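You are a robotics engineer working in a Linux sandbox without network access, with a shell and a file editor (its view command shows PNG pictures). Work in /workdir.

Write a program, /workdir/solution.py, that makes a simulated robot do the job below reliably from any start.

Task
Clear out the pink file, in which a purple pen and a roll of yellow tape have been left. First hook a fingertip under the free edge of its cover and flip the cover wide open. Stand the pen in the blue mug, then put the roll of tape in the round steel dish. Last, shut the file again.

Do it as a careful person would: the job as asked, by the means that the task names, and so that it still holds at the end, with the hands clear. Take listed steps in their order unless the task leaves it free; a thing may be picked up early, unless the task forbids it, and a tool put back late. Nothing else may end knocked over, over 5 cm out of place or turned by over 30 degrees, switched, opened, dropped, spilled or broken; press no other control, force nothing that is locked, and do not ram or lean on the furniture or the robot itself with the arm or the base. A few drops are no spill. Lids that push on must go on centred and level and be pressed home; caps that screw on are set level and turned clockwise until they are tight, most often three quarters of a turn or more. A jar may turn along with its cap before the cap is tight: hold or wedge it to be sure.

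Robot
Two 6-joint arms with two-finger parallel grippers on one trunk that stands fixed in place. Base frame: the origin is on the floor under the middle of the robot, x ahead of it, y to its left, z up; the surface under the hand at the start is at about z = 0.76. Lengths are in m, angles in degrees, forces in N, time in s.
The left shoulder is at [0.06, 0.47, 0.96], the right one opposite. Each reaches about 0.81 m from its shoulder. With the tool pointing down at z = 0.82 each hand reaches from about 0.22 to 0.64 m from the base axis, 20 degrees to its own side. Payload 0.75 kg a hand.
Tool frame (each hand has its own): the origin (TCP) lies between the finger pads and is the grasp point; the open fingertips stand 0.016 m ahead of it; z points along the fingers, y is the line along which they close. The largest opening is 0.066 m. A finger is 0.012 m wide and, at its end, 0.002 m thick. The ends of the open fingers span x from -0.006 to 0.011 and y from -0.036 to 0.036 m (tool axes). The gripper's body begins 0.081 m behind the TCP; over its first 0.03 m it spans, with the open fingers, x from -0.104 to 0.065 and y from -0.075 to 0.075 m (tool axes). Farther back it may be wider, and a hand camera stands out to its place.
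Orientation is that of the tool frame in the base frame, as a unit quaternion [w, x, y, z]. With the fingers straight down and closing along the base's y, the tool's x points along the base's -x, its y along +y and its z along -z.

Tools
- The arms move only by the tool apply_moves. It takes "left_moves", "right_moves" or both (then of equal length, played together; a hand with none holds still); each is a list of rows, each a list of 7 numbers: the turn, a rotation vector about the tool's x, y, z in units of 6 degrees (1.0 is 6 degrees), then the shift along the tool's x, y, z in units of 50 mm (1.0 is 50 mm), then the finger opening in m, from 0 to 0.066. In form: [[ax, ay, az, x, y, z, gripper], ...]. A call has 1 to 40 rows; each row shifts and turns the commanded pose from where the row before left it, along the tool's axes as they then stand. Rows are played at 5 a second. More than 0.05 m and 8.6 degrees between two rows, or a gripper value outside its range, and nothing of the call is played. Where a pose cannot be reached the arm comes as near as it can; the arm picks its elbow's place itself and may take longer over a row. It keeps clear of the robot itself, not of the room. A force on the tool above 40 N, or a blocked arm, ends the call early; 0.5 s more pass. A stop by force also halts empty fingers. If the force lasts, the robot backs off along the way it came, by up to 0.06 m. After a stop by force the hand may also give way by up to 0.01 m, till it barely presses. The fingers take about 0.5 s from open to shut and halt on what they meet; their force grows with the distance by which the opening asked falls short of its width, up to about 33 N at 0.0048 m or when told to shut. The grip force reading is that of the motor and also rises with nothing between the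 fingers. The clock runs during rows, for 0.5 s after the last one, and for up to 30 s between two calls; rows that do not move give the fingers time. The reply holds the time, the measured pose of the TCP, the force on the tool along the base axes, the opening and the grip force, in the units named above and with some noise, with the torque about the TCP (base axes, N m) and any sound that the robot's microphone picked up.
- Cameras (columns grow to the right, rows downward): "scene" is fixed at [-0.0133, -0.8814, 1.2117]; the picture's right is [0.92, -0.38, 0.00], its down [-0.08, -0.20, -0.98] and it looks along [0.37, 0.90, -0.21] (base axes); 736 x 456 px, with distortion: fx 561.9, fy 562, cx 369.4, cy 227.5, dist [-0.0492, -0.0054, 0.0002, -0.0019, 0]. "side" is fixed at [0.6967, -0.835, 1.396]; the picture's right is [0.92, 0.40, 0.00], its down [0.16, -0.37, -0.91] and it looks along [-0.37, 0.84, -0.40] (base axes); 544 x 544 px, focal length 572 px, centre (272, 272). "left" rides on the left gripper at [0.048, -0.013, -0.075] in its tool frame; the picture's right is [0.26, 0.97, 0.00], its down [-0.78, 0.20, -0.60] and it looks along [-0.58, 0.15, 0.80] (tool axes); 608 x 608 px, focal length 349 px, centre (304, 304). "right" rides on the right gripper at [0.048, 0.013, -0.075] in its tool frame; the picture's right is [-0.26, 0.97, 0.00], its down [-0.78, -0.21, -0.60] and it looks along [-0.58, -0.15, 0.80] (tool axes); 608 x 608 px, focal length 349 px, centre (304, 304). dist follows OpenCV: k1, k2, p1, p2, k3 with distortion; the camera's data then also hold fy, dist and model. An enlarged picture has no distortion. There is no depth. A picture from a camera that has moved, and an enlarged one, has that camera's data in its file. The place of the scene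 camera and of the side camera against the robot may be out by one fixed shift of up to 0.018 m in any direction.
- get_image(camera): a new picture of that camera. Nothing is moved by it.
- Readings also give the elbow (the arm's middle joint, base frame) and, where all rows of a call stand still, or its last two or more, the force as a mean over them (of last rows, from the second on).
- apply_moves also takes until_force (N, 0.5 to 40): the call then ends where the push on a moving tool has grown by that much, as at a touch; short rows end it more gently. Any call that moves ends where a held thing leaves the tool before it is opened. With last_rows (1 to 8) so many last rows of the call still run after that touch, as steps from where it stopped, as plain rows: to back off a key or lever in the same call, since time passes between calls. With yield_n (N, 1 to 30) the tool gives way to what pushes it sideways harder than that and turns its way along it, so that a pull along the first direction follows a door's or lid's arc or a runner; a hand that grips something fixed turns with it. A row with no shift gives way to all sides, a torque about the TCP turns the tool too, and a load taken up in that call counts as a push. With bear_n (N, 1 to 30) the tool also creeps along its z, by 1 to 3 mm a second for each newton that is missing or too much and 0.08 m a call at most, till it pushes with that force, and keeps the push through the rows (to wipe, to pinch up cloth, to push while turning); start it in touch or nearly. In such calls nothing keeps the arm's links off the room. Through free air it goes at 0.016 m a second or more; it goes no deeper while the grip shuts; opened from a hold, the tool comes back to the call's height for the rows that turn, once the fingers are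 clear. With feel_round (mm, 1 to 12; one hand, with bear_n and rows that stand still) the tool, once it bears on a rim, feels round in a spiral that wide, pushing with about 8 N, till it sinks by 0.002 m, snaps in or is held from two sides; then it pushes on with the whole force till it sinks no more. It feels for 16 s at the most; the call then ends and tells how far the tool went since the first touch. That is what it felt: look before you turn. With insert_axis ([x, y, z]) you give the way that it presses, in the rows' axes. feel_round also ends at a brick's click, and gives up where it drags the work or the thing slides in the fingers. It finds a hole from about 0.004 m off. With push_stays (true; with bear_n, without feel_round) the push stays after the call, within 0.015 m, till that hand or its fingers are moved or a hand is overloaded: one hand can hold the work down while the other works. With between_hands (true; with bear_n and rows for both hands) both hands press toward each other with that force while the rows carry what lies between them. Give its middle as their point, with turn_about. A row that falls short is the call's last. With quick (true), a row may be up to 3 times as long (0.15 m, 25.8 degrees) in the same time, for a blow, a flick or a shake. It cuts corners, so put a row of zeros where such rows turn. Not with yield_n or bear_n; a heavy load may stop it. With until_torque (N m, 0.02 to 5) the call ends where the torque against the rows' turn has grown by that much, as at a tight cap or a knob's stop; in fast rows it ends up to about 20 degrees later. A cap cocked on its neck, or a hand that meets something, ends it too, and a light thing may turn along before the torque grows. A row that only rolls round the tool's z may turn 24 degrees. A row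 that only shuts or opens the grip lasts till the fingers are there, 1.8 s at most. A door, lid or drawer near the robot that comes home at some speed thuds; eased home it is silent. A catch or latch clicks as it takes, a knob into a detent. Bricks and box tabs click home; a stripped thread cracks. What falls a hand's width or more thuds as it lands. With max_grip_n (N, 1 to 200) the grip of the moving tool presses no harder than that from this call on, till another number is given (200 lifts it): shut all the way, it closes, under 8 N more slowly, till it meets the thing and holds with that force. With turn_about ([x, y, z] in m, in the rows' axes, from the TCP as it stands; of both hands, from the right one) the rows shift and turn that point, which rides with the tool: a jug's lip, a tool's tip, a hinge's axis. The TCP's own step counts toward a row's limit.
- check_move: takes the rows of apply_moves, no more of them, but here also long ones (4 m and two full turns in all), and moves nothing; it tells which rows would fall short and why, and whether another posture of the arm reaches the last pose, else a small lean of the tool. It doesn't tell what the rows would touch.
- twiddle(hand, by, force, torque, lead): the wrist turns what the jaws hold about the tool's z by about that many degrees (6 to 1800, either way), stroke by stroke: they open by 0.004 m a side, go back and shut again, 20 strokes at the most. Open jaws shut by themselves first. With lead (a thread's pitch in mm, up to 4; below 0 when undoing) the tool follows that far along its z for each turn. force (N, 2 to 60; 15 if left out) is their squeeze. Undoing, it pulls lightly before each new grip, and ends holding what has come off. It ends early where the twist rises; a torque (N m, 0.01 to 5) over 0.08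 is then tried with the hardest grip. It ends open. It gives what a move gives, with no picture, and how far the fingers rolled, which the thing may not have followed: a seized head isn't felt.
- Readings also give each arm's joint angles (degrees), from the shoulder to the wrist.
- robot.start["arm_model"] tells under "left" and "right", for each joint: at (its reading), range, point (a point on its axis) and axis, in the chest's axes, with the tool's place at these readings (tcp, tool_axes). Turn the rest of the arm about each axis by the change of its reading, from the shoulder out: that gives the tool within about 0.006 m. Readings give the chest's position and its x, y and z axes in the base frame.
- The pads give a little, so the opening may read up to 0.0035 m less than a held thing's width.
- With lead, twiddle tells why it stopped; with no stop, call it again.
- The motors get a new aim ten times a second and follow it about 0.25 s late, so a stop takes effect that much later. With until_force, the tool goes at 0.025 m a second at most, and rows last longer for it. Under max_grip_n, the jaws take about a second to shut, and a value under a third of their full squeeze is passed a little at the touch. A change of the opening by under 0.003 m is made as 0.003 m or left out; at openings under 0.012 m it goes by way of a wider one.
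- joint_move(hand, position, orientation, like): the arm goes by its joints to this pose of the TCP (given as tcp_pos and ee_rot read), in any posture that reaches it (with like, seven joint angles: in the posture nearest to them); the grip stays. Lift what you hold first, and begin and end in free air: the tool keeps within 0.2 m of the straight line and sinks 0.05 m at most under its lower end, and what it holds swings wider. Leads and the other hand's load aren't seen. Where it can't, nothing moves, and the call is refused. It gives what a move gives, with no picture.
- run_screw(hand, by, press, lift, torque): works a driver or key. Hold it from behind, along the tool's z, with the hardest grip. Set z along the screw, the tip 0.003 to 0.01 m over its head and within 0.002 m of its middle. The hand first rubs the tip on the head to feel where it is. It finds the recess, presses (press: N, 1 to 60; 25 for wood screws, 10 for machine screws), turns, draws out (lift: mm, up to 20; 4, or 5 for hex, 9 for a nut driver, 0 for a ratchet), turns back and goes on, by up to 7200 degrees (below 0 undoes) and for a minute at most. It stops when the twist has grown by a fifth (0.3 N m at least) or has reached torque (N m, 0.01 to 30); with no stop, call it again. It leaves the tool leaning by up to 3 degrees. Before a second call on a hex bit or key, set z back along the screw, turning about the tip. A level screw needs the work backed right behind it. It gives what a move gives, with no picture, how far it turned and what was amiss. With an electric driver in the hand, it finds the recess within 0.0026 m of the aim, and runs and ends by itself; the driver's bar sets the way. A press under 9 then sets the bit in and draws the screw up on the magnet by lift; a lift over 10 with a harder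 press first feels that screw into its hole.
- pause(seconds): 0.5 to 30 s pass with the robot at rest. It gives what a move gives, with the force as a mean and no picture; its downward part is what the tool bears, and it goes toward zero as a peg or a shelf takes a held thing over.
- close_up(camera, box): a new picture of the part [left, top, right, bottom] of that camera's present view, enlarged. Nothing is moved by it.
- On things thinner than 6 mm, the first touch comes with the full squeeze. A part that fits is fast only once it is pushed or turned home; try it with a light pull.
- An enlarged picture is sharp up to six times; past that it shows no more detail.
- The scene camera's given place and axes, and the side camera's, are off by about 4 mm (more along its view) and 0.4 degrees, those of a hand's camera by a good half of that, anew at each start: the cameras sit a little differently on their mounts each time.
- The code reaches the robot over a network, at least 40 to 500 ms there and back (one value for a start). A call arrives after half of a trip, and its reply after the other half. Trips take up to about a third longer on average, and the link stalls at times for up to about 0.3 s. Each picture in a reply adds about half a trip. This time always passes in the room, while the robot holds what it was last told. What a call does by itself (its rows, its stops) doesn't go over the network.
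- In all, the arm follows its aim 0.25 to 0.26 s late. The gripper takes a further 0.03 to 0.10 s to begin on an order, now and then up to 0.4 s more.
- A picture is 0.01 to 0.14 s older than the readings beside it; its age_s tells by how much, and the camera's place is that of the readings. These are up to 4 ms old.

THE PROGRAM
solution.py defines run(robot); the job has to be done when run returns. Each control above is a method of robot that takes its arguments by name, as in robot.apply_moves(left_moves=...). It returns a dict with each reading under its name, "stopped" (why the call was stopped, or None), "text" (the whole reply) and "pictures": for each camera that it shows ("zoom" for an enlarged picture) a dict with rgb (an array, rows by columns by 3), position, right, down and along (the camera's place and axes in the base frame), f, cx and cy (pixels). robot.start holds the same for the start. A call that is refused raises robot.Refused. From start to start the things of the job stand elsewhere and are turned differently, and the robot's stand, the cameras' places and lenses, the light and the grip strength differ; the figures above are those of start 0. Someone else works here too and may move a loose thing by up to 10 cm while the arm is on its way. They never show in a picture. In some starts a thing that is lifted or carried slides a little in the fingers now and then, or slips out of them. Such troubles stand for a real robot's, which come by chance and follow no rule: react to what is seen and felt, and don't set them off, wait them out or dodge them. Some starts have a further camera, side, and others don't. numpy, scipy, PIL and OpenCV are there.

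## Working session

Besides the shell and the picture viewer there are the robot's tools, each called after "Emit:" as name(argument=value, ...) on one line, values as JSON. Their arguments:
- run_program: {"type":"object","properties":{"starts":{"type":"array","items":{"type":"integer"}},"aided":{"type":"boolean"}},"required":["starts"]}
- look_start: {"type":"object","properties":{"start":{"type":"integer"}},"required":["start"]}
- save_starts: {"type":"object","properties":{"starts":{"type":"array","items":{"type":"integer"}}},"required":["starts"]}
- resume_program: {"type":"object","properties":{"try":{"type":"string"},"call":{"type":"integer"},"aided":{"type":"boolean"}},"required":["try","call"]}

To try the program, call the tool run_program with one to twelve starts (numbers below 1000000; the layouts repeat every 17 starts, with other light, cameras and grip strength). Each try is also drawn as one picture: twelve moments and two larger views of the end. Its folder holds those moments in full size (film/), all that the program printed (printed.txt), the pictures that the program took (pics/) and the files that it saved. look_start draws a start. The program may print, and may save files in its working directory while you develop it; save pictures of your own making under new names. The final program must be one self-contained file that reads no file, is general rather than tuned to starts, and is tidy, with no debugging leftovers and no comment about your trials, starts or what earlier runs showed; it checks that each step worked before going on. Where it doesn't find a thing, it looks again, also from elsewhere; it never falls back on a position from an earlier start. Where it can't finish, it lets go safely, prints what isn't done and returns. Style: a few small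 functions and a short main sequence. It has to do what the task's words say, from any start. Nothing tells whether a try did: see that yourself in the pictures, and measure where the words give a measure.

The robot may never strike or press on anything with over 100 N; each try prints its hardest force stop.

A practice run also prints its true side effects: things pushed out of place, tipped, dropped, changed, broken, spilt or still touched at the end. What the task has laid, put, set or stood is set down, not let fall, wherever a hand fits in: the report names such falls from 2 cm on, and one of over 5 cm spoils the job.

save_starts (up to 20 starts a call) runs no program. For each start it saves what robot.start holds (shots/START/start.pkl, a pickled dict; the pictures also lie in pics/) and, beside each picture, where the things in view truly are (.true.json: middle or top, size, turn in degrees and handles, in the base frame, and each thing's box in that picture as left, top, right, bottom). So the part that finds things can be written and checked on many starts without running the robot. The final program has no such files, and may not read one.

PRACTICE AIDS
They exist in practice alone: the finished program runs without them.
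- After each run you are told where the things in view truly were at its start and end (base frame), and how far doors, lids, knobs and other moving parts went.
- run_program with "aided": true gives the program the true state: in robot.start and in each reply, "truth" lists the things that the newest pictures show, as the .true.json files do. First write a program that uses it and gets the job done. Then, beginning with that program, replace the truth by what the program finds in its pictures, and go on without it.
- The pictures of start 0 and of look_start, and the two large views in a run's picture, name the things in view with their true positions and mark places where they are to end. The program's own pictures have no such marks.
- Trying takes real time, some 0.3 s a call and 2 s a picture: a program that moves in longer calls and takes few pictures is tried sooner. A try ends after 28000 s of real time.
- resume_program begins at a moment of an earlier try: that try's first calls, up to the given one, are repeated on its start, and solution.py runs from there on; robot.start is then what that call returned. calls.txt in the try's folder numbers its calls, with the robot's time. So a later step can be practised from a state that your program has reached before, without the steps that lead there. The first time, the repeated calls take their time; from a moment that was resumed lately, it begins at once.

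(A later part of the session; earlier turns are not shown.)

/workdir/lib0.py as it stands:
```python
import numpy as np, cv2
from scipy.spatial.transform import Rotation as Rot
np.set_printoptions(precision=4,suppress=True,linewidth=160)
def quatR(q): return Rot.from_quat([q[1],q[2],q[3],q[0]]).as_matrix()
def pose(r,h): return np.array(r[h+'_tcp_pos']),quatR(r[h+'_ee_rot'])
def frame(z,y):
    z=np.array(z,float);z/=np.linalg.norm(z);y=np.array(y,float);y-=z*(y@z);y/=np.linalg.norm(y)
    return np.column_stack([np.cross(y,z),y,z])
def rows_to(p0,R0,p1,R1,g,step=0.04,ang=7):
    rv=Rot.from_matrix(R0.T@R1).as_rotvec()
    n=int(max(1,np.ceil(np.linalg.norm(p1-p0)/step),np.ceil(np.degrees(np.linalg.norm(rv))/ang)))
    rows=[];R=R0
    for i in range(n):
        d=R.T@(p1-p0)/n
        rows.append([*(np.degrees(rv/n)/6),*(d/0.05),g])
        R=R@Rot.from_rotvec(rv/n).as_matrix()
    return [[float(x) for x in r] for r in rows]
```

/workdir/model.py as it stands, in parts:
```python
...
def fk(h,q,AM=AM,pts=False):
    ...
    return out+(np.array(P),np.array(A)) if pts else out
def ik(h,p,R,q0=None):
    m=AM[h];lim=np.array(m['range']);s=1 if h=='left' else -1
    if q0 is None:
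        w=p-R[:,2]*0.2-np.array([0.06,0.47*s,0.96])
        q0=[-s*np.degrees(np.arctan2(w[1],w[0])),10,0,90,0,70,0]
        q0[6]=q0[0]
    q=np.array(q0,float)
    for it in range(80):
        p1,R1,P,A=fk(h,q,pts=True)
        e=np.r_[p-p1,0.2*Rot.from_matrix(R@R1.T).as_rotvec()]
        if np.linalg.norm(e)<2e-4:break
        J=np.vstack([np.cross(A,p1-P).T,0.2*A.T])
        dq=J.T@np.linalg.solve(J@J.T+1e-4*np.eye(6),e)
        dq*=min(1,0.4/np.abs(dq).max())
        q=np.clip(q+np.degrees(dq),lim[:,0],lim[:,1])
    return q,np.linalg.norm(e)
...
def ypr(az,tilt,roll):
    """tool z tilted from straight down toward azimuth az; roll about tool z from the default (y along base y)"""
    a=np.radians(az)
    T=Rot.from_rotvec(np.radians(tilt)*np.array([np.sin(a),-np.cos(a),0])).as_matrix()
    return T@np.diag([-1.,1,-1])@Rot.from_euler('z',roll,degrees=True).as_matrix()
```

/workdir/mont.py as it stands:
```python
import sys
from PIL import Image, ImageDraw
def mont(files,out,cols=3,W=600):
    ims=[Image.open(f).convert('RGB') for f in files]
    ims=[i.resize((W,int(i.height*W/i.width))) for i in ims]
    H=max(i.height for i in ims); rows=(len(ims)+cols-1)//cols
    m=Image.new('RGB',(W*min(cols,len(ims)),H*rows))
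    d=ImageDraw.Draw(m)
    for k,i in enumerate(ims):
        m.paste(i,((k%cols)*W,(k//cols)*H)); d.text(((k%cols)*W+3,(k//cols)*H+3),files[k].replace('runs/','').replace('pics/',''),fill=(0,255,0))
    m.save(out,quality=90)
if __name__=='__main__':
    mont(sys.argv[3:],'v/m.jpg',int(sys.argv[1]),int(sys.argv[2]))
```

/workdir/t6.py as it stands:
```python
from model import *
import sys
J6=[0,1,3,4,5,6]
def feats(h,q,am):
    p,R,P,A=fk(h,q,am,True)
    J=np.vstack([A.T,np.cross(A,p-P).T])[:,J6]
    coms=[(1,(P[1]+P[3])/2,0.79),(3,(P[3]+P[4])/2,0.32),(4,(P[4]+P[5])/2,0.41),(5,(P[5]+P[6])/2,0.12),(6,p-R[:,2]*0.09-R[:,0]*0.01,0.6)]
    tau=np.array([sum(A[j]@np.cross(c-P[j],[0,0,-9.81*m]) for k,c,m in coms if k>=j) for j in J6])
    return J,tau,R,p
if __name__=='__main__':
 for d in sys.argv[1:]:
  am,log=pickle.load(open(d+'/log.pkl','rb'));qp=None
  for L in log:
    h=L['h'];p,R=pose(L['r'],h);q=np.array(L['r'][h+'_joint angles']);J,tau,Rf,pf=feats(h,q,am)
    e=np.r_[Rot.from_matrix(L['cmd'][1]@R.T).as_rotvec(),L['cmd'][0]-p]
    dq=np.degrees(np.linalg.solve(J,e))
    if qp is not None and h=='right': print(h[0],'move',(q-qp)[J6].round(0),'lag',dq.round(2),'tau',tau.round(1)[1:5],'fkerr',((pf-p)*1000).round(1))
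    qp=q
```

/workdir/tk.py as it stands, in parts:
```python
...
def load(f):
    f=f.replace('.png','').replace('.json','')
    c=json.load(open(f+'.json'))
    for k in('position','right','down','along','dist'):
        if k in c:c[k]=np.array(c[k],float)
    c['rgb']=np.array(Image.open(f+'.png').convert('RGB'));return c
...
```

```bash
cd /workdir; cat > dev2.py <<'E'
import pickle
def run(robot):
    am=robot.start['arm_model'];log=[]
    for h,targets in (('right',[([0.27,-0.01,0.87],ypr(88,33,0)),([0.28,-0.3,0.88],ypr(80,33,0)),([0.43,0.0,0.93],ypr(55,25,0))]),('left',[([0.37,0.25,0.92],ypr(-40,30,0))])):
      for P,R in targets:
        P=np.array(P)
        if h=='right': robot.joint_move(hand='left',position=[0.3,0.55,1.15],orientation=[0,0,1,0])
        else: robot.joint_move(hand='right',position=[0.3,-0.47,1.15],orientation=[0,0,1,0])
        x,y,z,w=Rot.from_matrix(R).as_quat()
        r=robot.joint_move(hand=h,position=[float(v) for v in P],orientation=[float(v) for v in (w,x,y,z)])
        print(r['text'].split('\n')[0],r[h+'_tcp_pos'],r[h+'_joint angles'])
        q0,e=ik(h,P,R,r[h+'_joint angles'],am)
        p=P
        per=np.array([12,28,1,20,14,16,10]);amp=np.array([1.2,3,0,2.5,2.5,2.5,2])
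        for k in range(1,42):
            q=q0+amp*(2/np.pi)*np.arcsin(np.sin(2*np.pi*k/per))
            p1,R1=fk(h,q,am)
            r=robot.apply_moves(**{h+'_moves':rows_to(p,R,p1,R1,0.066)});p,R=p1,R1
            log.append((h,tuple(P),q,r[h+'_joint angles'],pose(r,h),r[h+'_force'],r[h+'_ft_torque']))
    pickle.dump((am,log),open('log.pkl','wb'))
E
sed -i 's/^def ik(h,p,R,q0=None):/def ik(h,p,R,q0=None,AM=AM):/; s/p1,R1,P,A=fk(h,q,pts=True)/p1,R1,P,A=fk(h,q,AM,pts=True)/' model.py
(cat lib0.py; echo "import itertools; AM=None"; sed -n '/^CH=/,$p' model.py; cat dev2.py) > solution.py; python3 -c "import solution"
```

```text
(no output)
```

Emit:
run_program(starts=[0,4,7])

```text
start 0: the program ran to its end; ended at 146 s after 172 calls; force stops 0; side effects: none; picture: runs/006_start0/film.png
truly, at the start (base frame, m): file cover middle [0.371, 0.15, 0.807], turned to -14.5 degrees (shut -15.0, open 170.0); mug blue top [0.394, 0.441, 0.767], turned -90.0 degrees; insulating tape middle [0.435, 0.055, 0.785], turned -90.0 degrees; parts dish top [0.372, -0.147, 0.774], turned -147.0 degrees; spiral notebook middle [0.31, -0.41, 0.765], turned 6.0 degrees; lever arch file middle [0.37, 0.15, 0.797], turned -180.0 degrees; mug middle [0.394, 0.423, 0.807], turned -90.0 degrees
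truly, at the end (base frame, m): file cover middle [0.371, 0.15, 0.807], turned to -14.5 degrees (shut -15.0, open 170.0); mug blue top [0.394, 0.441, 0.767], turned -90.0 degrees; insulating tape middle [0.435, 0.055, 0.785], turned -90.0 degrees; parts dish top [0.372, -0.147, 0.774], turned -147.0 degrees; lever arch file middle [0.37, 0.15, 0.797], turned -180.0 degrees; mug middle [0.394, 0.423, 0.807], turned -90.0 degrees; spiral notebook middle [0.31, -0.41, 0.765], turned 6.0 degrees; monitor middle [0.785, 0.264, 1.014], turned -91.0 degrees; steel parts dish middle [0.372, -0.147, 0.781], turned -147.0 degrees; left monitor power button middle [0.725, 0.0, 0.894], slid to -0.0 (shut 0.0, open 0.002)
truly, parts that move: file cover turns from -15 (shut) to 170 (open) degrees: -14.5 at the start, -14.5 to -14.5 on the way, -14.5 at the end; left monitor power button slides from 0 (shut) to 2 (open) mm: -0 at the start, -0 to -0 on the way, -0 at the end
clock: 4.5 [0.2708, -0.0109, 0.8685] [59.4, 22.0, 0.0, 104.5, 33.1, 28.4, 33.1]
clock: 39.5 [0.2795, -0.2999, 0.8737] [17.7, -8.8, 0.0, 146.6, 50.2, 38.3, -21.5]
clock: 75.2 [0.4288, -0.0034, 0.9219] [51.1, 35.1, 0.0, 67.9, 2.1, 53.1, 50.3]
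clock: 112.6 [0.37, 0.251, 0.92] [33.6, -4.9, 0.0, 129.4, 7.3, 26.1, 27.7]

start 4: the program ran to its end; ended at 148 s after 172 calls; force stops 0; side effects: none; picture: runs/006_start4/film.png
truly, at the start (base frame, m): file cover middle [0.371, 0.15, 0.807], turned to -14.5 degrees (shut -15.0, open 170.0); mug blue top [0.425, 0.447, 0.767], turned 20.0 degrees; insulating tape middle [0.435, 0.055, 0.785], turned -90.0 degrees; parts dish top [0.409, -0.117, 0.774], turned 179.0 degrees; spiral notebook middle [0.31, -0.41, 0.765], turned 6.0 degrees; mug middle [0.442, 0.453, 0.807], turned 20.0 degrees; lever arch file middle [0.37, 0.15, 0.797], turned -180.0 degrees
truly, at the end (base frame, m): file cover middle [0.371, 0.15, 0.807], turned to -14.5 degrees (shut -15.0, open 170.0); mug blue top [0.425, 0.447, 0.767], turned 20.0 degrees; insulating tape middle [0.435, 0.055, 0.785], turned -90.0 degrees; parts dish top [0.409, -0.117, 0.774], turned 179.0 degrees; lever arch file middle [0.37, 0.15, 0.797], turned -180.0 degrees; mug middle [0.442, 0.453, 0.807], turned 20.0 degrees; spiral notebook middle [0.31, -0.41, 0.765], turned 6.0 degrees; steel parts dish middle [0.409, -0.117, 0.781], turned 179.0 degrees; monitor middle [0.785, 0.264, 1.014], turned -91.0 degrees; left monitor power button middle [0.725, 0.0, 0.894], slid to -0.0 (shut 0.0, open 0.002)
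truly, parts that move: file cover turns from -15 (shut) to 170 (open) degrees: -14.5 at the start, -14.5 to -14.5 on the way, -14.5 at the end; left monitor power button slides from 0 (shut) to 2 (open) mm: -0 at the start, -0 to -0 on the way, -0 at the end
clock: 4.3 [0.2704, -0.011, 0.869] [59.4, 21.9, 0.0, 104.7, 33.7, 28.4, 32.7]
clock: 40.1 [0.2798, -0.2996, 0.8745] [17.9, -9.0, 0.0, 146.6, 50.0, 38.1, -21.0]
clock: 76.8 [0.429, -0.0041, 0.9204] [51.0, 35.3, 0.0, 67.6, 2.5, 53.5, 49.8]
clock: 114.0 [0.3698, 0.251, 0.9201] [33.6, -4.8, 0.0, 129.3, 7.0, 26.4, 28.1]

start 7: the program ran to its end; ended at 141 s after 172 calls; force stops 0; side effects: none; picture: runs/006_start7/film.png
truly, at the start (base frame, m): file cover middle [0.371, 0.2, 0.807], turned to -14.5 degrees (shut -15.0, open 170.0); mug blue top [0.345, 0.544, 0.767], turned -159.0 degrees; insulating tape middle [0.435, 0.105, 0.785], turned -90.0 degrees; parts dish top [0.355, -0.119, 0.774], turned -1.0 degrees; spiral notebook middle [0.31, -0.36, 0.765], turned 6.0 degrees; lever arch file middle [0.37, 0.2, 0.797], turned -180.0 degrees; mug middle [0.328, 0.538, 0.807], turned -159.0 degrees
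truly, at the end (base frame, m): file cover middle [0.371, 0.2, 0.807], turned to -14.5 degrees (shut -15.0, open 170.0); mug blue top [0.345, 0.544, 0.767], turned -159.0 degrees; insulating tape middle [0.435, 0.105, 0.785], turned -90.0 degrees; parts dish top [0.355, -0.119, 0.774], turned -1.0 degrees; lever arch file middle [0.37, 0.2, 0.797], turned -180.0 degrees; mug middle [0.328, 0.538, 0.807], turned -159.0 degrees; steel parts dish middle [0.355, -0.119, 0.781], turned -1.0 degrees; spiral notebook middle [0.31, -0.36, 0.765], turned 6.0 degrees; left monitor power button middle [0.725, 0.05, 0.894], slid to -0.0 (shut 0.0, open 0.002); monitor middle [0.785, 0.314, 1.014], turned -91.0 degrees
truly, parts that move: file cover turns from -15 (shut) to 170 (open) degrees: -14.5 at the start, -14.5 to -14.5 on the way, -14.5 at the end; left monitor power button slides from 0 (shut) to 2 (open) mm: -0 at the start, -0 to -0 on the way, -0 at the end
clock: 4.2 [0.2707, -0.0112, 0.8691] [59.5, 21.9, 0.0, 104.7, 33.1, 28.2, 33.0]
clock: 38.6 [0.2794, -0.2999, 0.8736] [17.8, -8.7, 0.0, 146.6, 50.2, 38.3, -21.7]
clock: 72.8 [0.429, -0.0037, 0.9222] [51.1, 35.0, 0.0, 67.8, 2.2, 53.3, 49.9]
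clock: 108.5 [0.3698, 0.2512, 0.9207] [33.7, -5.0, 0.0, 129.6, 6.7, 25.9, 28.6]
```

```bash
cd /workdir; cat > t7.py <<'E'
from t6 import *
import matplotlib; matplotlib.use('Agg'); import matplotlib.pyplot as plt
fig,ax=plt.subplots(4,6,figsize=(18,11))
for s in (0,4,7):
    am,log=pickle.load(open(f'runs/006_start{s}/log.pkl','rb'))
    for i in range(4):
        L=log[41*i:41*i+41];qc=np.array([l[2] for l in L]);q=np.array([l[3] for l in L])
        tau=feats(L[0][0],q[0],am)[1]
        for k,j in enumerate(J6):
            ax[i,k].plot(qc[:,j],qc[:,j]-q[:,j],'.-');ax[i,k].set_title(f'j{j+1} tau {tau[k]:.2f}');ax[i,k].grid(True)
plt.tight_layout();plt.savefig('v/m.jpg',dpi=90)
E
python3 t7.py
```

```text
Traceback (most recent call last):
  File "/workdir/t7.py", line 2, in <module>
    import matplotlib; matplotlib.use('Agg'); import matplotlib.pyplot as plt
    ^^^^^^^^^^^^^^^^^
ModuleNotFoundError: No module named 'matplotlib'
```

View /workdir/v/m.jpg

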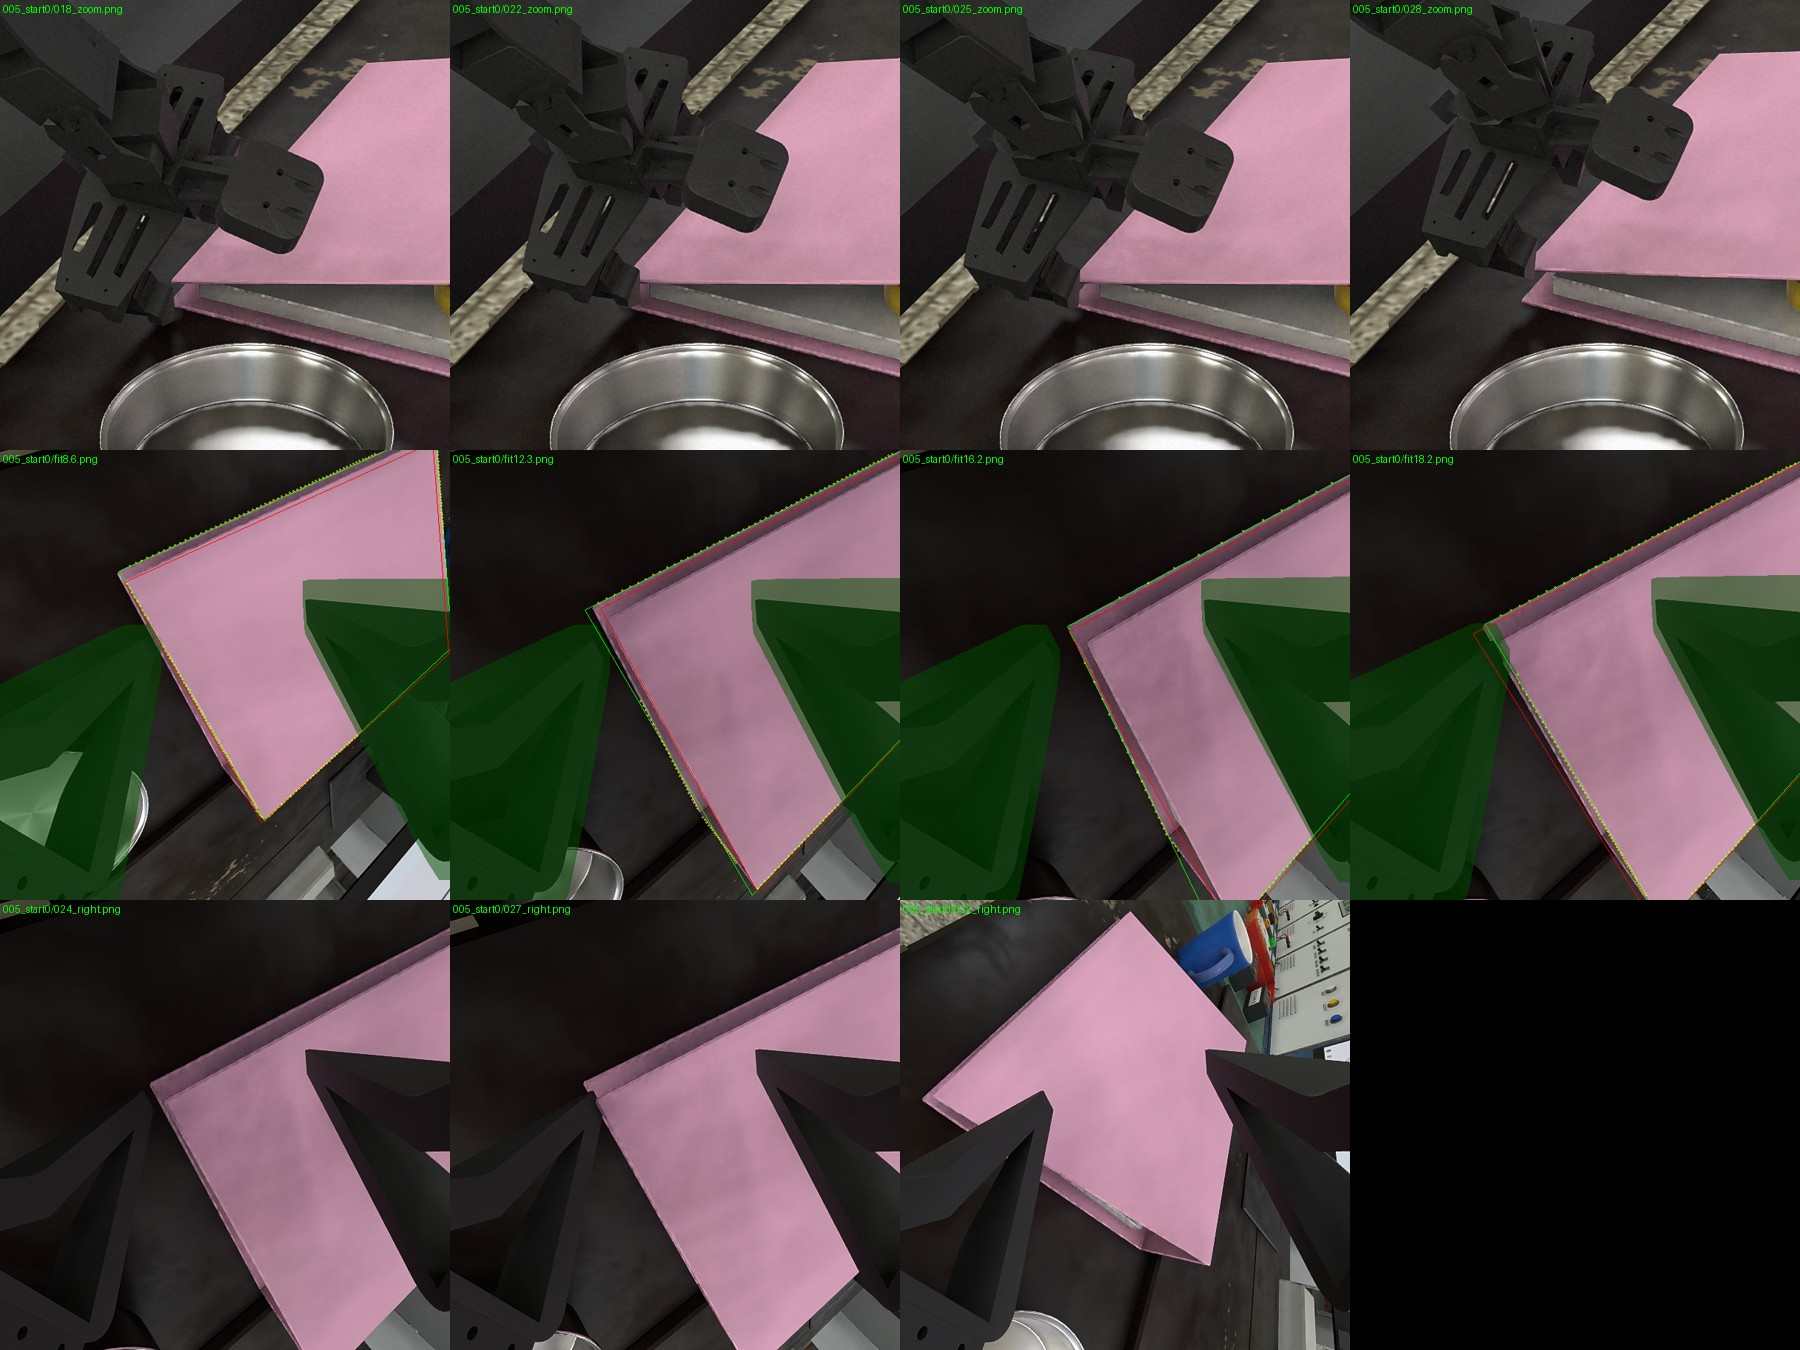

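```bash
cd /workdir; cat > t7.py <<'E'
from t6 import *
im=np.full((880,1500,3),255,np.uint8)
for s,col in ((0,(255,0,0)),(4,(0,150,0)),(7,(0,0,255))):
    am,log=pickle.load(open(f'runs/006_start{s}/log.pkl','rb'))
    for i in range(4):
        L=log[41*i:41*i+41];qc=np.array([l[2] for l in L]);q=np.array([l[3] for l in L])
        tau=feats(L[0][0],q[0],am)[1]
        for k,j in enumerate(J6):
            o=np.array([k*250+125,i*220+90])
            for v in range(-3,3):cv2.line(im,(o[0]-115,o[1]-v*35),(o[0]+115,o[1]-v*35),(0,0,0) if v==0 else (210,210,210))
            P=o+np.c_[(qc[:,j]-qc[:,j].mean())*35,-(qc[:,j]-q[:,j])*35]
            cv2.polylines(im,[P.astype(np.int32)],False,col,1,cv2.LINE_AA)
            if s==0:cv2.putText(im,f'j{j+1} tau {tau[k]:.2f}',(o[0]-110,o[1]-72),0,0.5,(0,0,0))
Image.fromarray(im).save('v/p.png')
E
python3 t7.py
```

```text
(no output)
```

View /workdir/v/p.png

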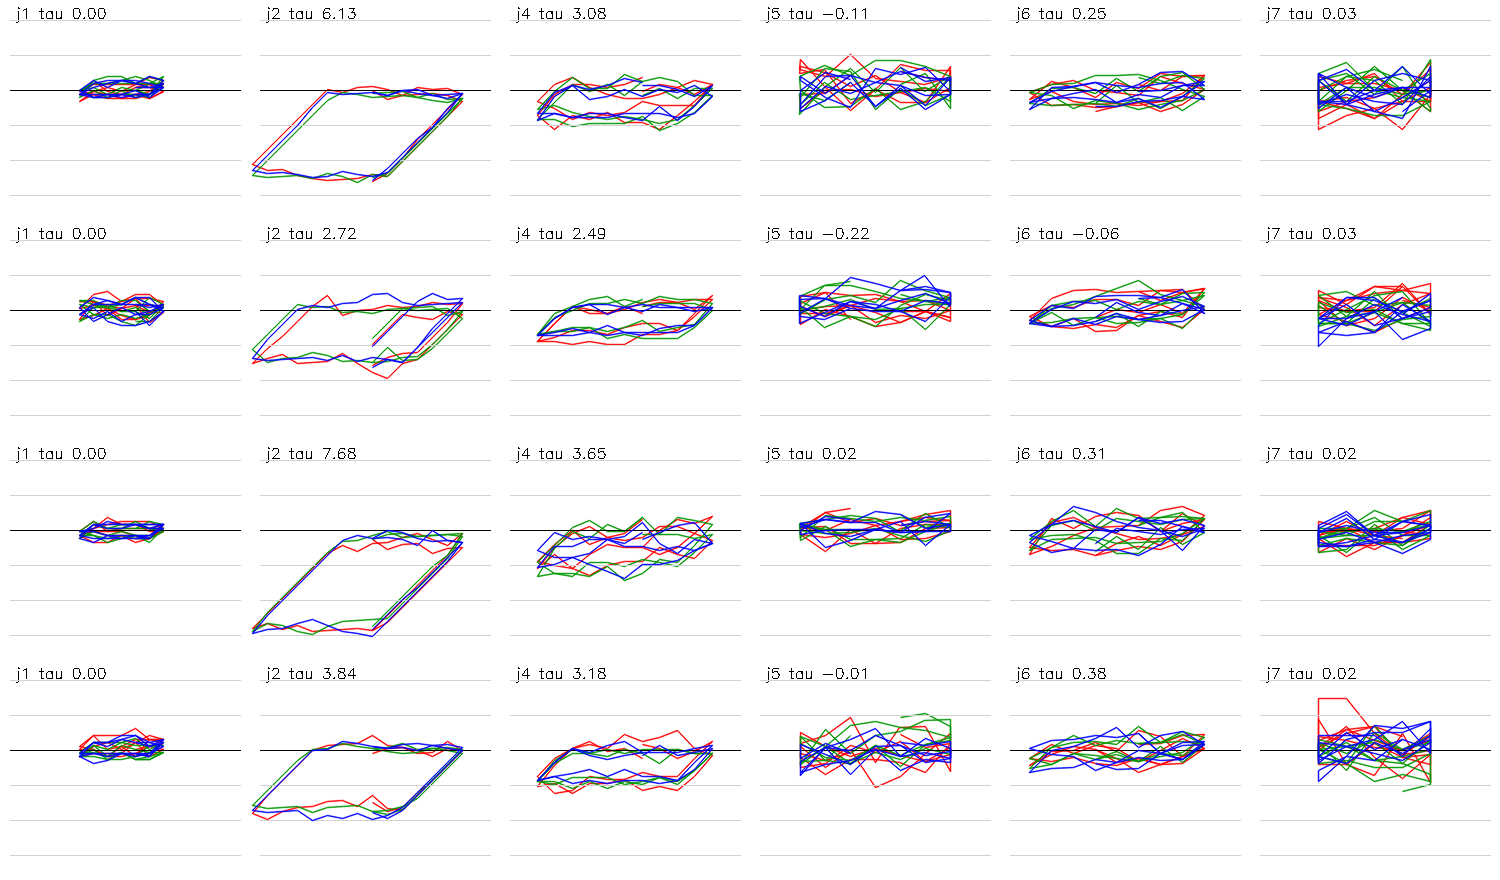

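```bash
mkdir -p /workdir/src; cd /workdir; cat > src/a_geom.py <<'E'
"""Open the pink file, move the pen to the mug and the tape to the dish, and shut the file."""
import itertools

import cv2
import numpy as np
from scipy.optimize import least_squares
from scipy.spatial.transform import Rotation

DESK = 0.76
OPEN = 0.066
UP = np.array([0.0, 0.0, 1.0])

# The file's frame lies on the desk under its middle: x toward the spine, y along the hinge.
HALF_X, HALF_Y, BOARD, PAPER = 0.115, 0.16, 0.0025, 0.016
HINGE = np.array([0.11375, 0.0, 0.07625])
COVER = 0.2345
SHUT, WIDE = -14.5, 170.0


class Failed(Exception):
    """A step did not work."""


# ---------------------------------------------------------------- geometry

def pose(position=(0, 0, 0), turn=(0, 0, 0)):
    """A 4 x 4 pose from a position and a rotation matrix or rotation vector."""
    matrix = np.eye(4)
    matrix[:3, :3] = turn if np.ndim(turn) == 2 else cv2.Rodrigues(np.array(turn, float))[0]
    matrix[:3, 3] = position
    return matrix


def carry(frame, points):
    return np.asarray(points) @ frame[:3, :3].T + frame[:3, 3]


def unit(vector):
    return vector / np.linalg.norm(vector, axis=-1, keepdims=True)


def rotvec(matrix):
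    return Rotation.from_matrix(matrix[:3, :3]).as_rotvec()


def gap(start, goal):
    """The turn and the shift from one pose to another, in base axes."""
    return np.r_[rotvec(goal @ np.linalg.inv(start)), goal[:3, 3] - start[:3, 3]]


def nudged(frame, change):
    """The pose turned about its own origin and shifted, both in base axes."""
    return pose(frame[:3, 3] + change[3:], pose(turn=change[:3])[:3, :3] @ frame[:3, :3])


def shifted(frame, shift):
    return pose(shift) @ frame


def aim(heading, tilt):
    """The direction that leans from straight down by tilt toward heading (degrees)."""
    heading, tilt = np.radians([heading, tilt])
    return np.array([np.cos(heading) * np.sin(tilt), np.sin(heading) * np.sin(tilt), -np.cos(tilt)])


def hand_pose(place, along, across, point=(0, 0, 0)):
    """The tool pose with its z along, its y nearest to across and the tool's point at place."""
    x = unit(np.cross(across, along))
    axes = np.column_stack([x, np.cross(along, x), along])
    return pose(place - axes @ point, axes)


def box(xs, ys, zs):
    return np.array(list(itertools.product(xs, ys, zs)), float)


def finger(width, side):
    """Corners of one finger in the tool frame."""
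    cuts = [(0.016, -0.001, 0.011, 0.0, 0.002), (-0.035, -0.021, 0.023, 0.005, 0.024),
            (-0.05, -0.026, 0.027, 0.0065, 0.026)]
    return np.vstack([box([x0, x1], side * (width / 2 + np.array([y0, y1])), [z]) for z, x0, x1, y0, y1 in cuts])


def cover_frame(angle):
    """The cover in the file's frame: it runs from the hinge along -x, its outside faces +z."""
    return pose(HINGE, [0, np.radians(angle), 0])


def file_parts(angle):
    """The file as convex parts, in its own frame."""
    sides = [-HALF_Y, HALF_Y]
    base = np.vstack([box([-HALF_X, HALF_X], sides, [0, BOARD]), box([HALF_X - BOARD, HALF_X], sides, [0.075])])
    cover = carry(cover_frame(angle), box([-COVER, 0], sides, [-BOARD / 2, BOARD / 2]))
    return [np.vstack([base, cover])] if angle < 0 else [base, cover]

E
cat > src/b_vision.py <<'E'

# ---------------------------------------------------------------- pictures

class View:
    """A picture with its camera's pose, and the part of it that the fingers hide."""

    def __init__(self, picture):
        self.rgb = cv2.GaussianBlur(picture['rgb'].astype(np.float32), (0, 0), 0.8)
        self.frame = pose(picture['position'], np.column_stack([picture[k] for k in ('right', 'down', 'along')]))
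        self.focal = np.array([picture['f'], picture.get('fy', picture['f'])])
        self.centre = np.array([picture['cx'], picture['cy']]) - 0.5
        self.dist = picture.get('dist', np.zeros(5))
        self.hidden = np.zeros(self.rgb.shape[:2], np.float32)

    def project(self, points, frame=None):
        local = carry(np.linalg.inv(self.frame if frame is None else frame), points)
        x, y = np.moveaxis(local[..., :2] / np.maximum(local[..., 2:], 0.005), -1, 0)
        k1, k2, p1, p2, k3 = self.dist
        r2 = np.minimum(x * x + y * y, 1.0)
        scale = 1 + r2 * (k1 + r2 * (k2 + r2 * k3))
        bent = [x * scale + 2 * p1 * x * y + p2 * (r2 + 2 * x * x), y * scale + 2 * p2 * x * y + p1 * (r2 + 2 * y * y)]
        return np.clip(np.stack(bent, -1) * self.focal + self.centre, -2e4, 2e4).astype(np.float32)

    def hide(self, points):
        outline = cv2.convexHull(self.project(points)).astype(np.int32)
        cv2.fillConvexPoly(self.hidden, outline, 1)
        cv2.polylines(self.hidden, [outline], True, 1, 28)


def sample(image, pixels, outside=0):
    return cv2.remap(image, pixels, None, cv2.INTER_LINEAR, borderValue=outside)


def is_pink(rgb):
    r, g, b = np.moveaxis(rgb, -1, 0)
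    return ((r + b) / 2 > 1.09 * g + 5) & (r > 1.06 * g) & (b > 0.93 * g) & (g > 0.45 * np.maximum(r, b)) & (r > 50)


def outline_points(view, frame, parts):
    """Points on the silhouette of the convex parts, with its outward normals in the picture."""
    corners = [view.project(part, frame) for part in parts]
    points, normals = [], []
    for part, flat in zip(parts, corners):
        ring = cv2.convexHull(flat, returnPoints=False).ravel()
        others = [cv2.convexHull(other) for other in corners if other is not flat]
        for a, b in zip(ring, np.roll(ring, -1)):
            line = np.linspace(part[a], part[b], int(np.linalg.norm(part[b] - part[a]) / 0.004) + 2)[1:-1]
            normal = unit((flat[b] - flat[a])[::-1] * [1, -1])
            for point, pixel in zip(line, view.project(line, frame) + 4 * normal):
                if all(cv2.pointPolygonTest(other, tuple(pixel), False) < 0 for other in others):
                    points.append(point)
                    normals.append(normal)
    return np.array(points), np.array(normals)


def edge_offsets(view, pink, pixels, normals, reach):
    """How far along each normal the pink ends (nan where it does not), and which points are in view."""
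    steps = np.arange(-reach - 4, reach + 5.0)
    scans = (pixels[:, None] + steps[:, None] * normals[:, None]).astype(np.float32)
    inside, hidden = sample(pink, scans) > 0.5, sample(view.hidden, scans, 1) > 0
    bright = sample(view.rgb, scans).sum(-1)
    offsets = np.full(len(pixels), np.nan)
    for i in np.flatnonzero(inside.any(1)):
        last = np.flatnonzero(inside[i])[-1]
        if 3 <= last < len(steps) - 4 and not hidden[i, last - 3:last + 5].any():
            fall = np.maximum(-np.diff(bright[i, last - 2:last + 3]), 0) ** 2 + 1e-6
            offsets[i] = steps[last] + fall @ [-1.5, -0.5, 0.5, 1.5] / fall.sum()
    return offsets, ~hidden[:, reach + 4]


def fit_file(view, frame, angle, spread):
    """Fits the camera's pose in the file's frame to the file's outline, starting from frame.

    Gives the change of that pose, its information matrix and the share of the outline that agrees.
    """
    parts, pink = file_parts(angle), is_pink(view.rgb).astype(np.float32)
    change, prior = np.zeros(6), np.linalg.cholesky(np.linalg.inv(spread)).T
    for reach in (90, 60, 35, 20, 10, 5, 3):
        points, normals = outline_points(view, nudged(frame, change), parts)
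        pixels = view.project(points, nudged(frame, change))
        offsets, seen = edge_offsets(view, pink, pixels, normals, reach)
        found = ~np.isnan(offsets)
        if found.sum() < 25:
            return change, np.zeros((6, 6)), 0.0
        points, normals, edges = points[found], normals[found], (pixels + offsets[:, None] * normals)[found]

        def misses(x):
            miss = ((view.project(points, nudged(frame, x)) - edges) * normals).sum(1) / (reach / 5)
            return np.r_[miss / np.sqrt(np.sqrt(1 + miss ** 4)) , prior @ x]

        fit = least_squares(misses, change, x_scale=0.01, diff_step=None, max_nfev=12)
        change = fit.x
    return change, fit.jac[:-6].T @ fit.jac[:-6], (np.abs(offsets) < 2).sum() / seen.sum()

E
python3 - <<'E'
import re
s=open('/workdir/src/b_vision.py').read()
s=s.replace("-2e4, 2e4).astype(np.float32)","-2e4, 2e4)")
s=s.replace("cv2.convexHull(self.project(points)).astype(np.int32)","cv2.convexHull(self.project(points).astype(np.int32))")
s=s.replace("corners = [view.project(part, frame) for part in parts]","corners = [view.project(part, frame).astype(np.float32) for part in parts]")
s=s.replace("return cv2.remap(image, pixels, None,","return cv2.remap(image, pixels.astype(np.float32), None,")
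s=s.replace("scans = (pixels[:, None] + steps[:, None] * normals[:, None]).astype(np.float32)","scans = pixels[:, None] + steps[:, None] * normals[:, None]")
old=s[s.index("        def misses(x):"):s.index("    return change, fit.jac")]
new='''        for _ in range(4):
            trials = [nudged(frame, change + step) for step in np.vstack([np.zeros(6), 1e-5 * np.eye(6)])]
            miss = np.array([((edges - view.project(points, trial)) * normals).sum(1) for trial in trials])
            slope = (miss[0] - miss[1:]) / 1e-5
            weighted = slope / ((reach / 4) ** 2 + miss[0] ** 2)
            change = change + np.linalg.solve(weighted @ slope.T + prior, weighted @ miss[0] - prior @ change)
'''
s=s.replace(old,new).replace("fit.jac[:-6].T @ fit.jac[:-6]","weighted @ slope.T").replace("np.linalg.cholesky(np.linalg.inv(spread)).T","np.linalg.inv(spread)")
open('/workdir/src/b_vision.py','w').write(s)
E
cat > dbg.py <<'E'
import numpy as np,cv2,pickle,glob,json,time,sys
from PIL import Image
np.set_printoptions(precision=4,suppress=True,linewidth=170)
exec(''.join(open(f).read() for f in sorted(glob.glob('/workdir/src/*.py'))))
import tk
def read_pose(r,h):
    w,x,y,z=r[h+'_ee_rot'];return pose(r[h+'_tcp_pos'],Rotation.from_quat([x,y,z,w]).as_matrix())
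def hview(c,h,w=0.066):
    v=View(c);s=-1 if h=='left' else 1
    cam=pose([0.048,s*0.013,-0.075],np.column_stack([[-s*0.2588,0.9659,0],[-0.7755,-s*0.2078,-0.596],[-0.5757,-s*0.1543,0.803]]))
    T=v.frame@np.linalg.inv(cam)
    for k in(-1,1):v.hide(carry(T,finger(w,k)))
    v.tool=T;v.cam=cam
    return v
def draw(v,frames,parts,f):
    im=v.rgb.clip(0,255).astype(np.uint8).copy();im[v.hidden>0]=im[v.hidden>0]//2+np.array([0,40,0],np.uint8)
    for fr,col in zip(frames,[(255,0,0),(0,255,0)]):
        for u in v.project(outline_points(v,fr,parts)[0],fr):cv2.circle(im,tuple(np.round(u).astype(int).tolist()),1,col,-1)
    Image.fromarray(im).save(f)
E
cat > t8.py <<'E'
from dbg import *
for d in ['runs/004_start0','runs/004_start11']:
  am,log=pickle.load(open(d+'/log.pkl','rb'));out=[]
  for k,L in enumerate(log):
    h=L['h'];v=hview(L['c'],h);F=pose([0.37,L['y0'],DESK]);fr=np.linalg.inv(F)@v.frame
    t=time.time();x,I,sh=fit_file(v,fr,SHUT,np.diag([0.07]*3+[0.03]*3)**2);t=time.time()-t
    T=read_pose(L['r'],h);e=gap(T,F@nudged(fr,x)@np.linalg.inv(v.frame)@T)
    sd=np.sqrt(np.diag(np.linalg.inv(I+1e-6*np.eye(6))))
    if sh>0.5 and sd[3:].max()<0.004: out.append((h,L['r'][h+'_joint angles'],T[:3,3],T[:3,:3],e,sd))
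    if k<12:print(k,h[0],np.degrees(e[:3]).round(1),(e[3:]*1000).round(1),round(sh,2),(sd[3:]*1000).round(1),round(t,2))
    draw(v,[fr,nudged(fr,x)],file_parts(SHUT),f'v/d{k}.png')
  pickle.dump((am,out),open(d+'/fit.pkl','wb'))
for n in ['004','006','012','017','021']:
    v=hview(tk.load(f'runs/005_start0/pics/{n}_right'),'right');F=pose([0.37,0.15,DESK]);fr=np.linalg.inv(F)@v.frame
    x,I,sh=fit_file(v,fr,SHUT,np.diag([0.07]*3+[0.03]*3)**2)
    e=gap(v.tool,F@nudged(fr,x)@np.linalg.inv(v.cam));sd=np.sqrt(np.diag(np.linalg.inv(I+1e-6*np.eye(6))))
    print(n,np.degrees(e[:3]).round(1),(e[3:]*1000).round(1),round(sh,2),(sd[3:]*1000).round(1))
    draw(v,[fr,nudged(fr,x)],file_parts(SHUT),f'v/e{n}.png')
E
python3 t8.py; python3 t4.py runs/004_start0 runs/004_start11 | grep -E ' j  | j\+tool  '; python3 mont.py 3 600 v/e006.png v/e012.png v/e017.png
```

```text
0 r [-1.8  2.  -2. ] [  6.8 -13.8  -2.2] 0.96 [0.6 0.3 0.9] 0.05
1 r [-0.6  3.1  1. ] [  0.9 -11.1   3.3] 0.95 [1.1 0.5 0.4] 0.05
2 r [-0.7  3.2  0.5] [  1.4 -10.7   2.6] 0.95 [1.  0.4 0.5] 0.05
3 r [-2.1  2.7 -1.3] [  1.8 -11.8  -2.9] 0.97 [1.1 1.2 0.8] 0.04
4 r [-2.2  2.3 -1.8] [  2.2 -12.1  -1.2] 0.95 [0.9 0.7 0.9] 0.04
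5 r [-1.8  3.2  0. ] [  1.7 -10.9   0. ] 0.94 [0.8 0.9 0.7] 0.05
6 r [-2.2  2.4 -1.6] [  1.6 -11.6  -1.4] 0.95 [0.8 0.8 0.8] 0.04
7 r [0.5 2.9 0.3] [ 1.4 -8.5  4.2] 0.98 [0.8 0.3 0.5] 0.06
8 r [-0.9  3.1  0.8] [  0.3 -14.7   0.8] 0.98 [1.1 0.6 0.4] 0.05
9 r [-0.8  2.9 -0.3] [  1.2 -14.    1.1] 0.97 [0.6 0.3 0.2] 0.05
10 r [-1.4  2.9  0.3] [ 3.2 -9.6  2.3] 0.99 [1.8 1.3 0.3] 0.04
11 r [-1.6  2.5 -1.3] [  4.4 -12.4  -1.1] 0.97 [0.5 0.3 0.8] 0.05
0 r [ 3.7  1.8 -2.7] [ 1.5 -4.3  6.6] 0.95 [0.6 0.4 0.9] 0.05
1 r [ 5.1  2.3 -1.3] [-0.6  0.6  7.8] 0.95 [1.3 0.6 0.5] 0.05
2 r [ 5.1  2.2 -1.3] [-0.7  0.9  7.8] 0.95 [1.2 0.6 0.6] 0.05
3 r [ 2.1  4.  -2. ] [-8.1 -5.3 -3.1] 0.95 [1.3 1.3 0.9] 0.04
4 r [ 3.3  3.  -2. ] [-3.6 -3.5  2.2] 0.96 [0.6 0.5 0.9] 0.04
5 r [ 2.9  4.2 -1.6] [-5.9 -2.4  1.3] 0.95 [0.6 0.9 0.6] 0.05
6 r [ 3.1  3.4 -1.9] [-4.7 -4.   1. ] 0.97 [0.7 0.6 0.8] 0.04
7 r [ 4.9 -0.9 -2.7] [ 8.2 -2.3 12.2] 0.96 [0.8 0.3 0.5] 0.05
8 r [ 4.5  2.1 -0.6] [-4.4 -0.5  4.2] 0.99 [1.2 0.8 0.5] 0.05
9 r [ 4.2  4.1 -0.7] [-2.2  1.3  5.2] 0.97 [1.3 1.  0.6] 0.05
10 r [ 3.9  0.8 -2.8] [ 1.5 -3.4  8.4] 0.99 [1.  1.1 0.4] 0.04
11 r [ 4.   2.5 -2. ] [ 0.4 -1.3  6. ] 0.94 [1.  1.  0.3] 0.04
004 [-0.1  3.1  0.2] [ 1.2 -9.5  4.3] 0.97 [0.8 0.3 0.6]
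006 [-0.5  2.9 -0.5] [ 2.2 -8.8  4.1] 0.94 [0.4 0.2 0.6]
012 [-0.4  2.5 -0.7] [ 2.4 -8.2  2.8] 0.99 [0.4 0.5 1.8]
017 [-0.2  2.3 -0.8] [ 2.8 -7.   3. ] 0.99 [0.2 0.8 2.1]
021 [-0.4  2.2 -0.7] [ 2.9 -7.9  1.8] 0.99 [0.5 0.6 4.1]
_start0 left j                    rms [0.32 0.46 0.25] [2.8 2.9 1.2] j [ 1.6  0.7  0.1 -2.8 -2.1  0.3] []
_start0 left j+tool               rms [0.33 0.44 0.19] [1.  2.  0.7] j [ 1.6 -0.1  0.3 -2.9 -1.6  0.4] [-2.5 -2.   4.8]
_start0 right j                    rms [0.1  0.17 0.12] [2.4 2.  0.7] j [-1.4 -0.9  0.7  3.   2.3 -1.8] []
_start0 right j+tool               rms [0.11 0.19 0.16] [0.9 1.  0.9] j [-1.6  0.2 -0.1  3.   2.2 -2. ] [ 2.3  0.5 -6.8]
start11 left j                    rms [0.21 0.12 0.19] [2.7 2.8 1.6] j [ 0.8  1.5 -1.9 -3.9  1.8 -1.4] []
start11 left j+tool               rms [0.22 0.12 0.16] [1.1 1.4 1.2] j [ 0.9  1.  -1.  -4.   1.4 -1.2] [-3.6 -2.5  0.6]
start11 right j                    rms [0.27 0.29 0.28] [2.4 2.5 1.3] j [-2.1 -1.1  0.6  5.5 -0.2 -1.9] []
start11 right j+tool               rms [0.27 0.29 0.29] [1.4 1.8 1.4] j [-2.  -0.4  0.6  5.6 -0.7 -2. ] [ 0.8  0.1 -4.9]
```

View /workdir/v/m.jpg

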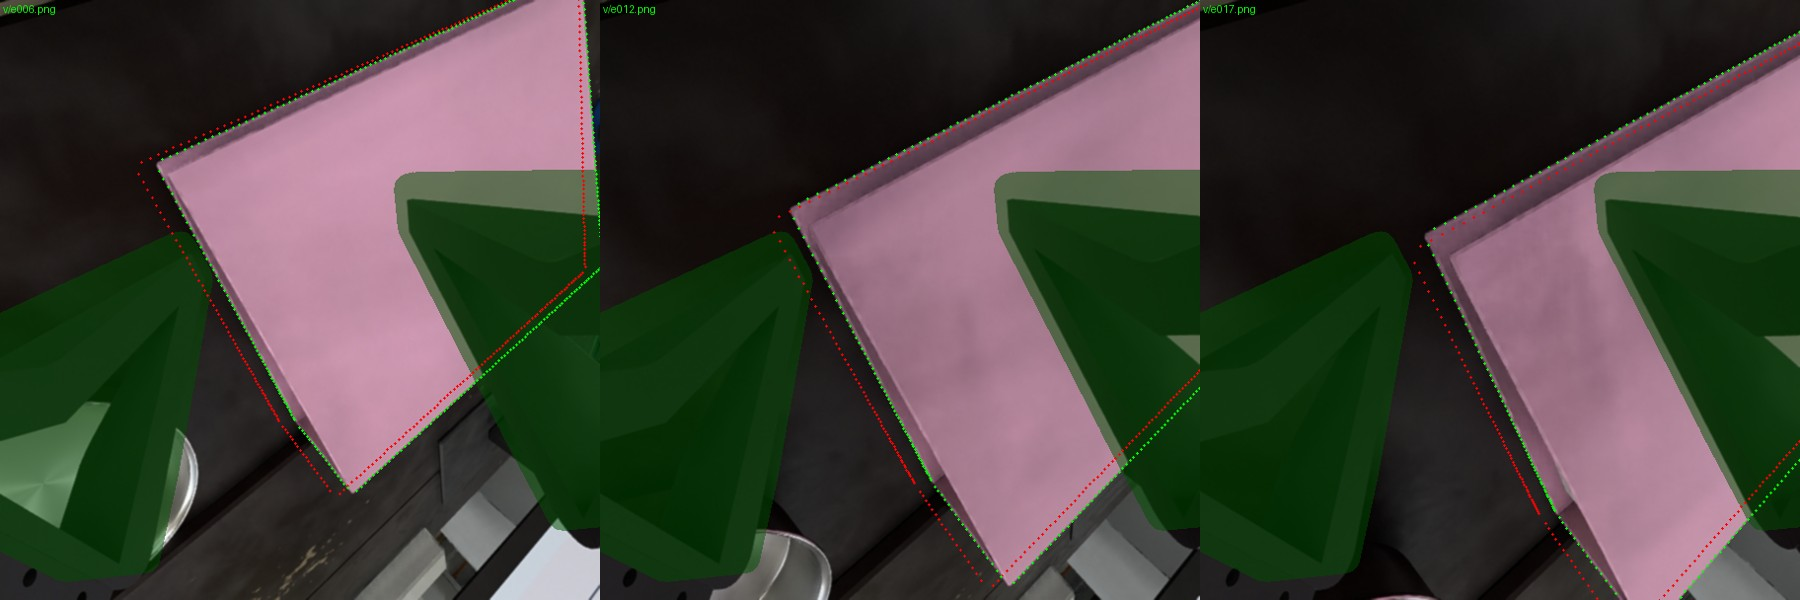

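```bash
cd /workdir; cat lib0.py > solution.py; sed -n '/^def ypr/,$p' model.py >> solution.py; cat >> solution.py <<'E'
def run(robot):
    r=robot.start
    y0=[t for t in r['truth'] if t['name']=='file cover'][0]['centre'][1]
    def jm(h,P,R):
        x,y,z,w=Rot.from_matrix(R).as_quat()
        return robot.joint_move(hand=h,position=[float(v) for v in P],orientation=[float(v) for v in (w,x,y,z)])
    jm('left',[0.3,0.55,1.15],ypr(0,0,0))
    for h,s in (('right',1),('left',-1)):
        R=ypr(s*90,15+(20 if s*y0>0 else 0),0)
        d=R@np.array([-0.45,0,0.9])
        P=np.array([0.38,y0-s*0.02,0.81])-d*0.15
        jm(h,P,R);robot.get_image(camera=h)
        if h=='right':jm(h,[0.3,-0.5,1.15],ypr(0,0,0))
E
```

```text
(no output)
```

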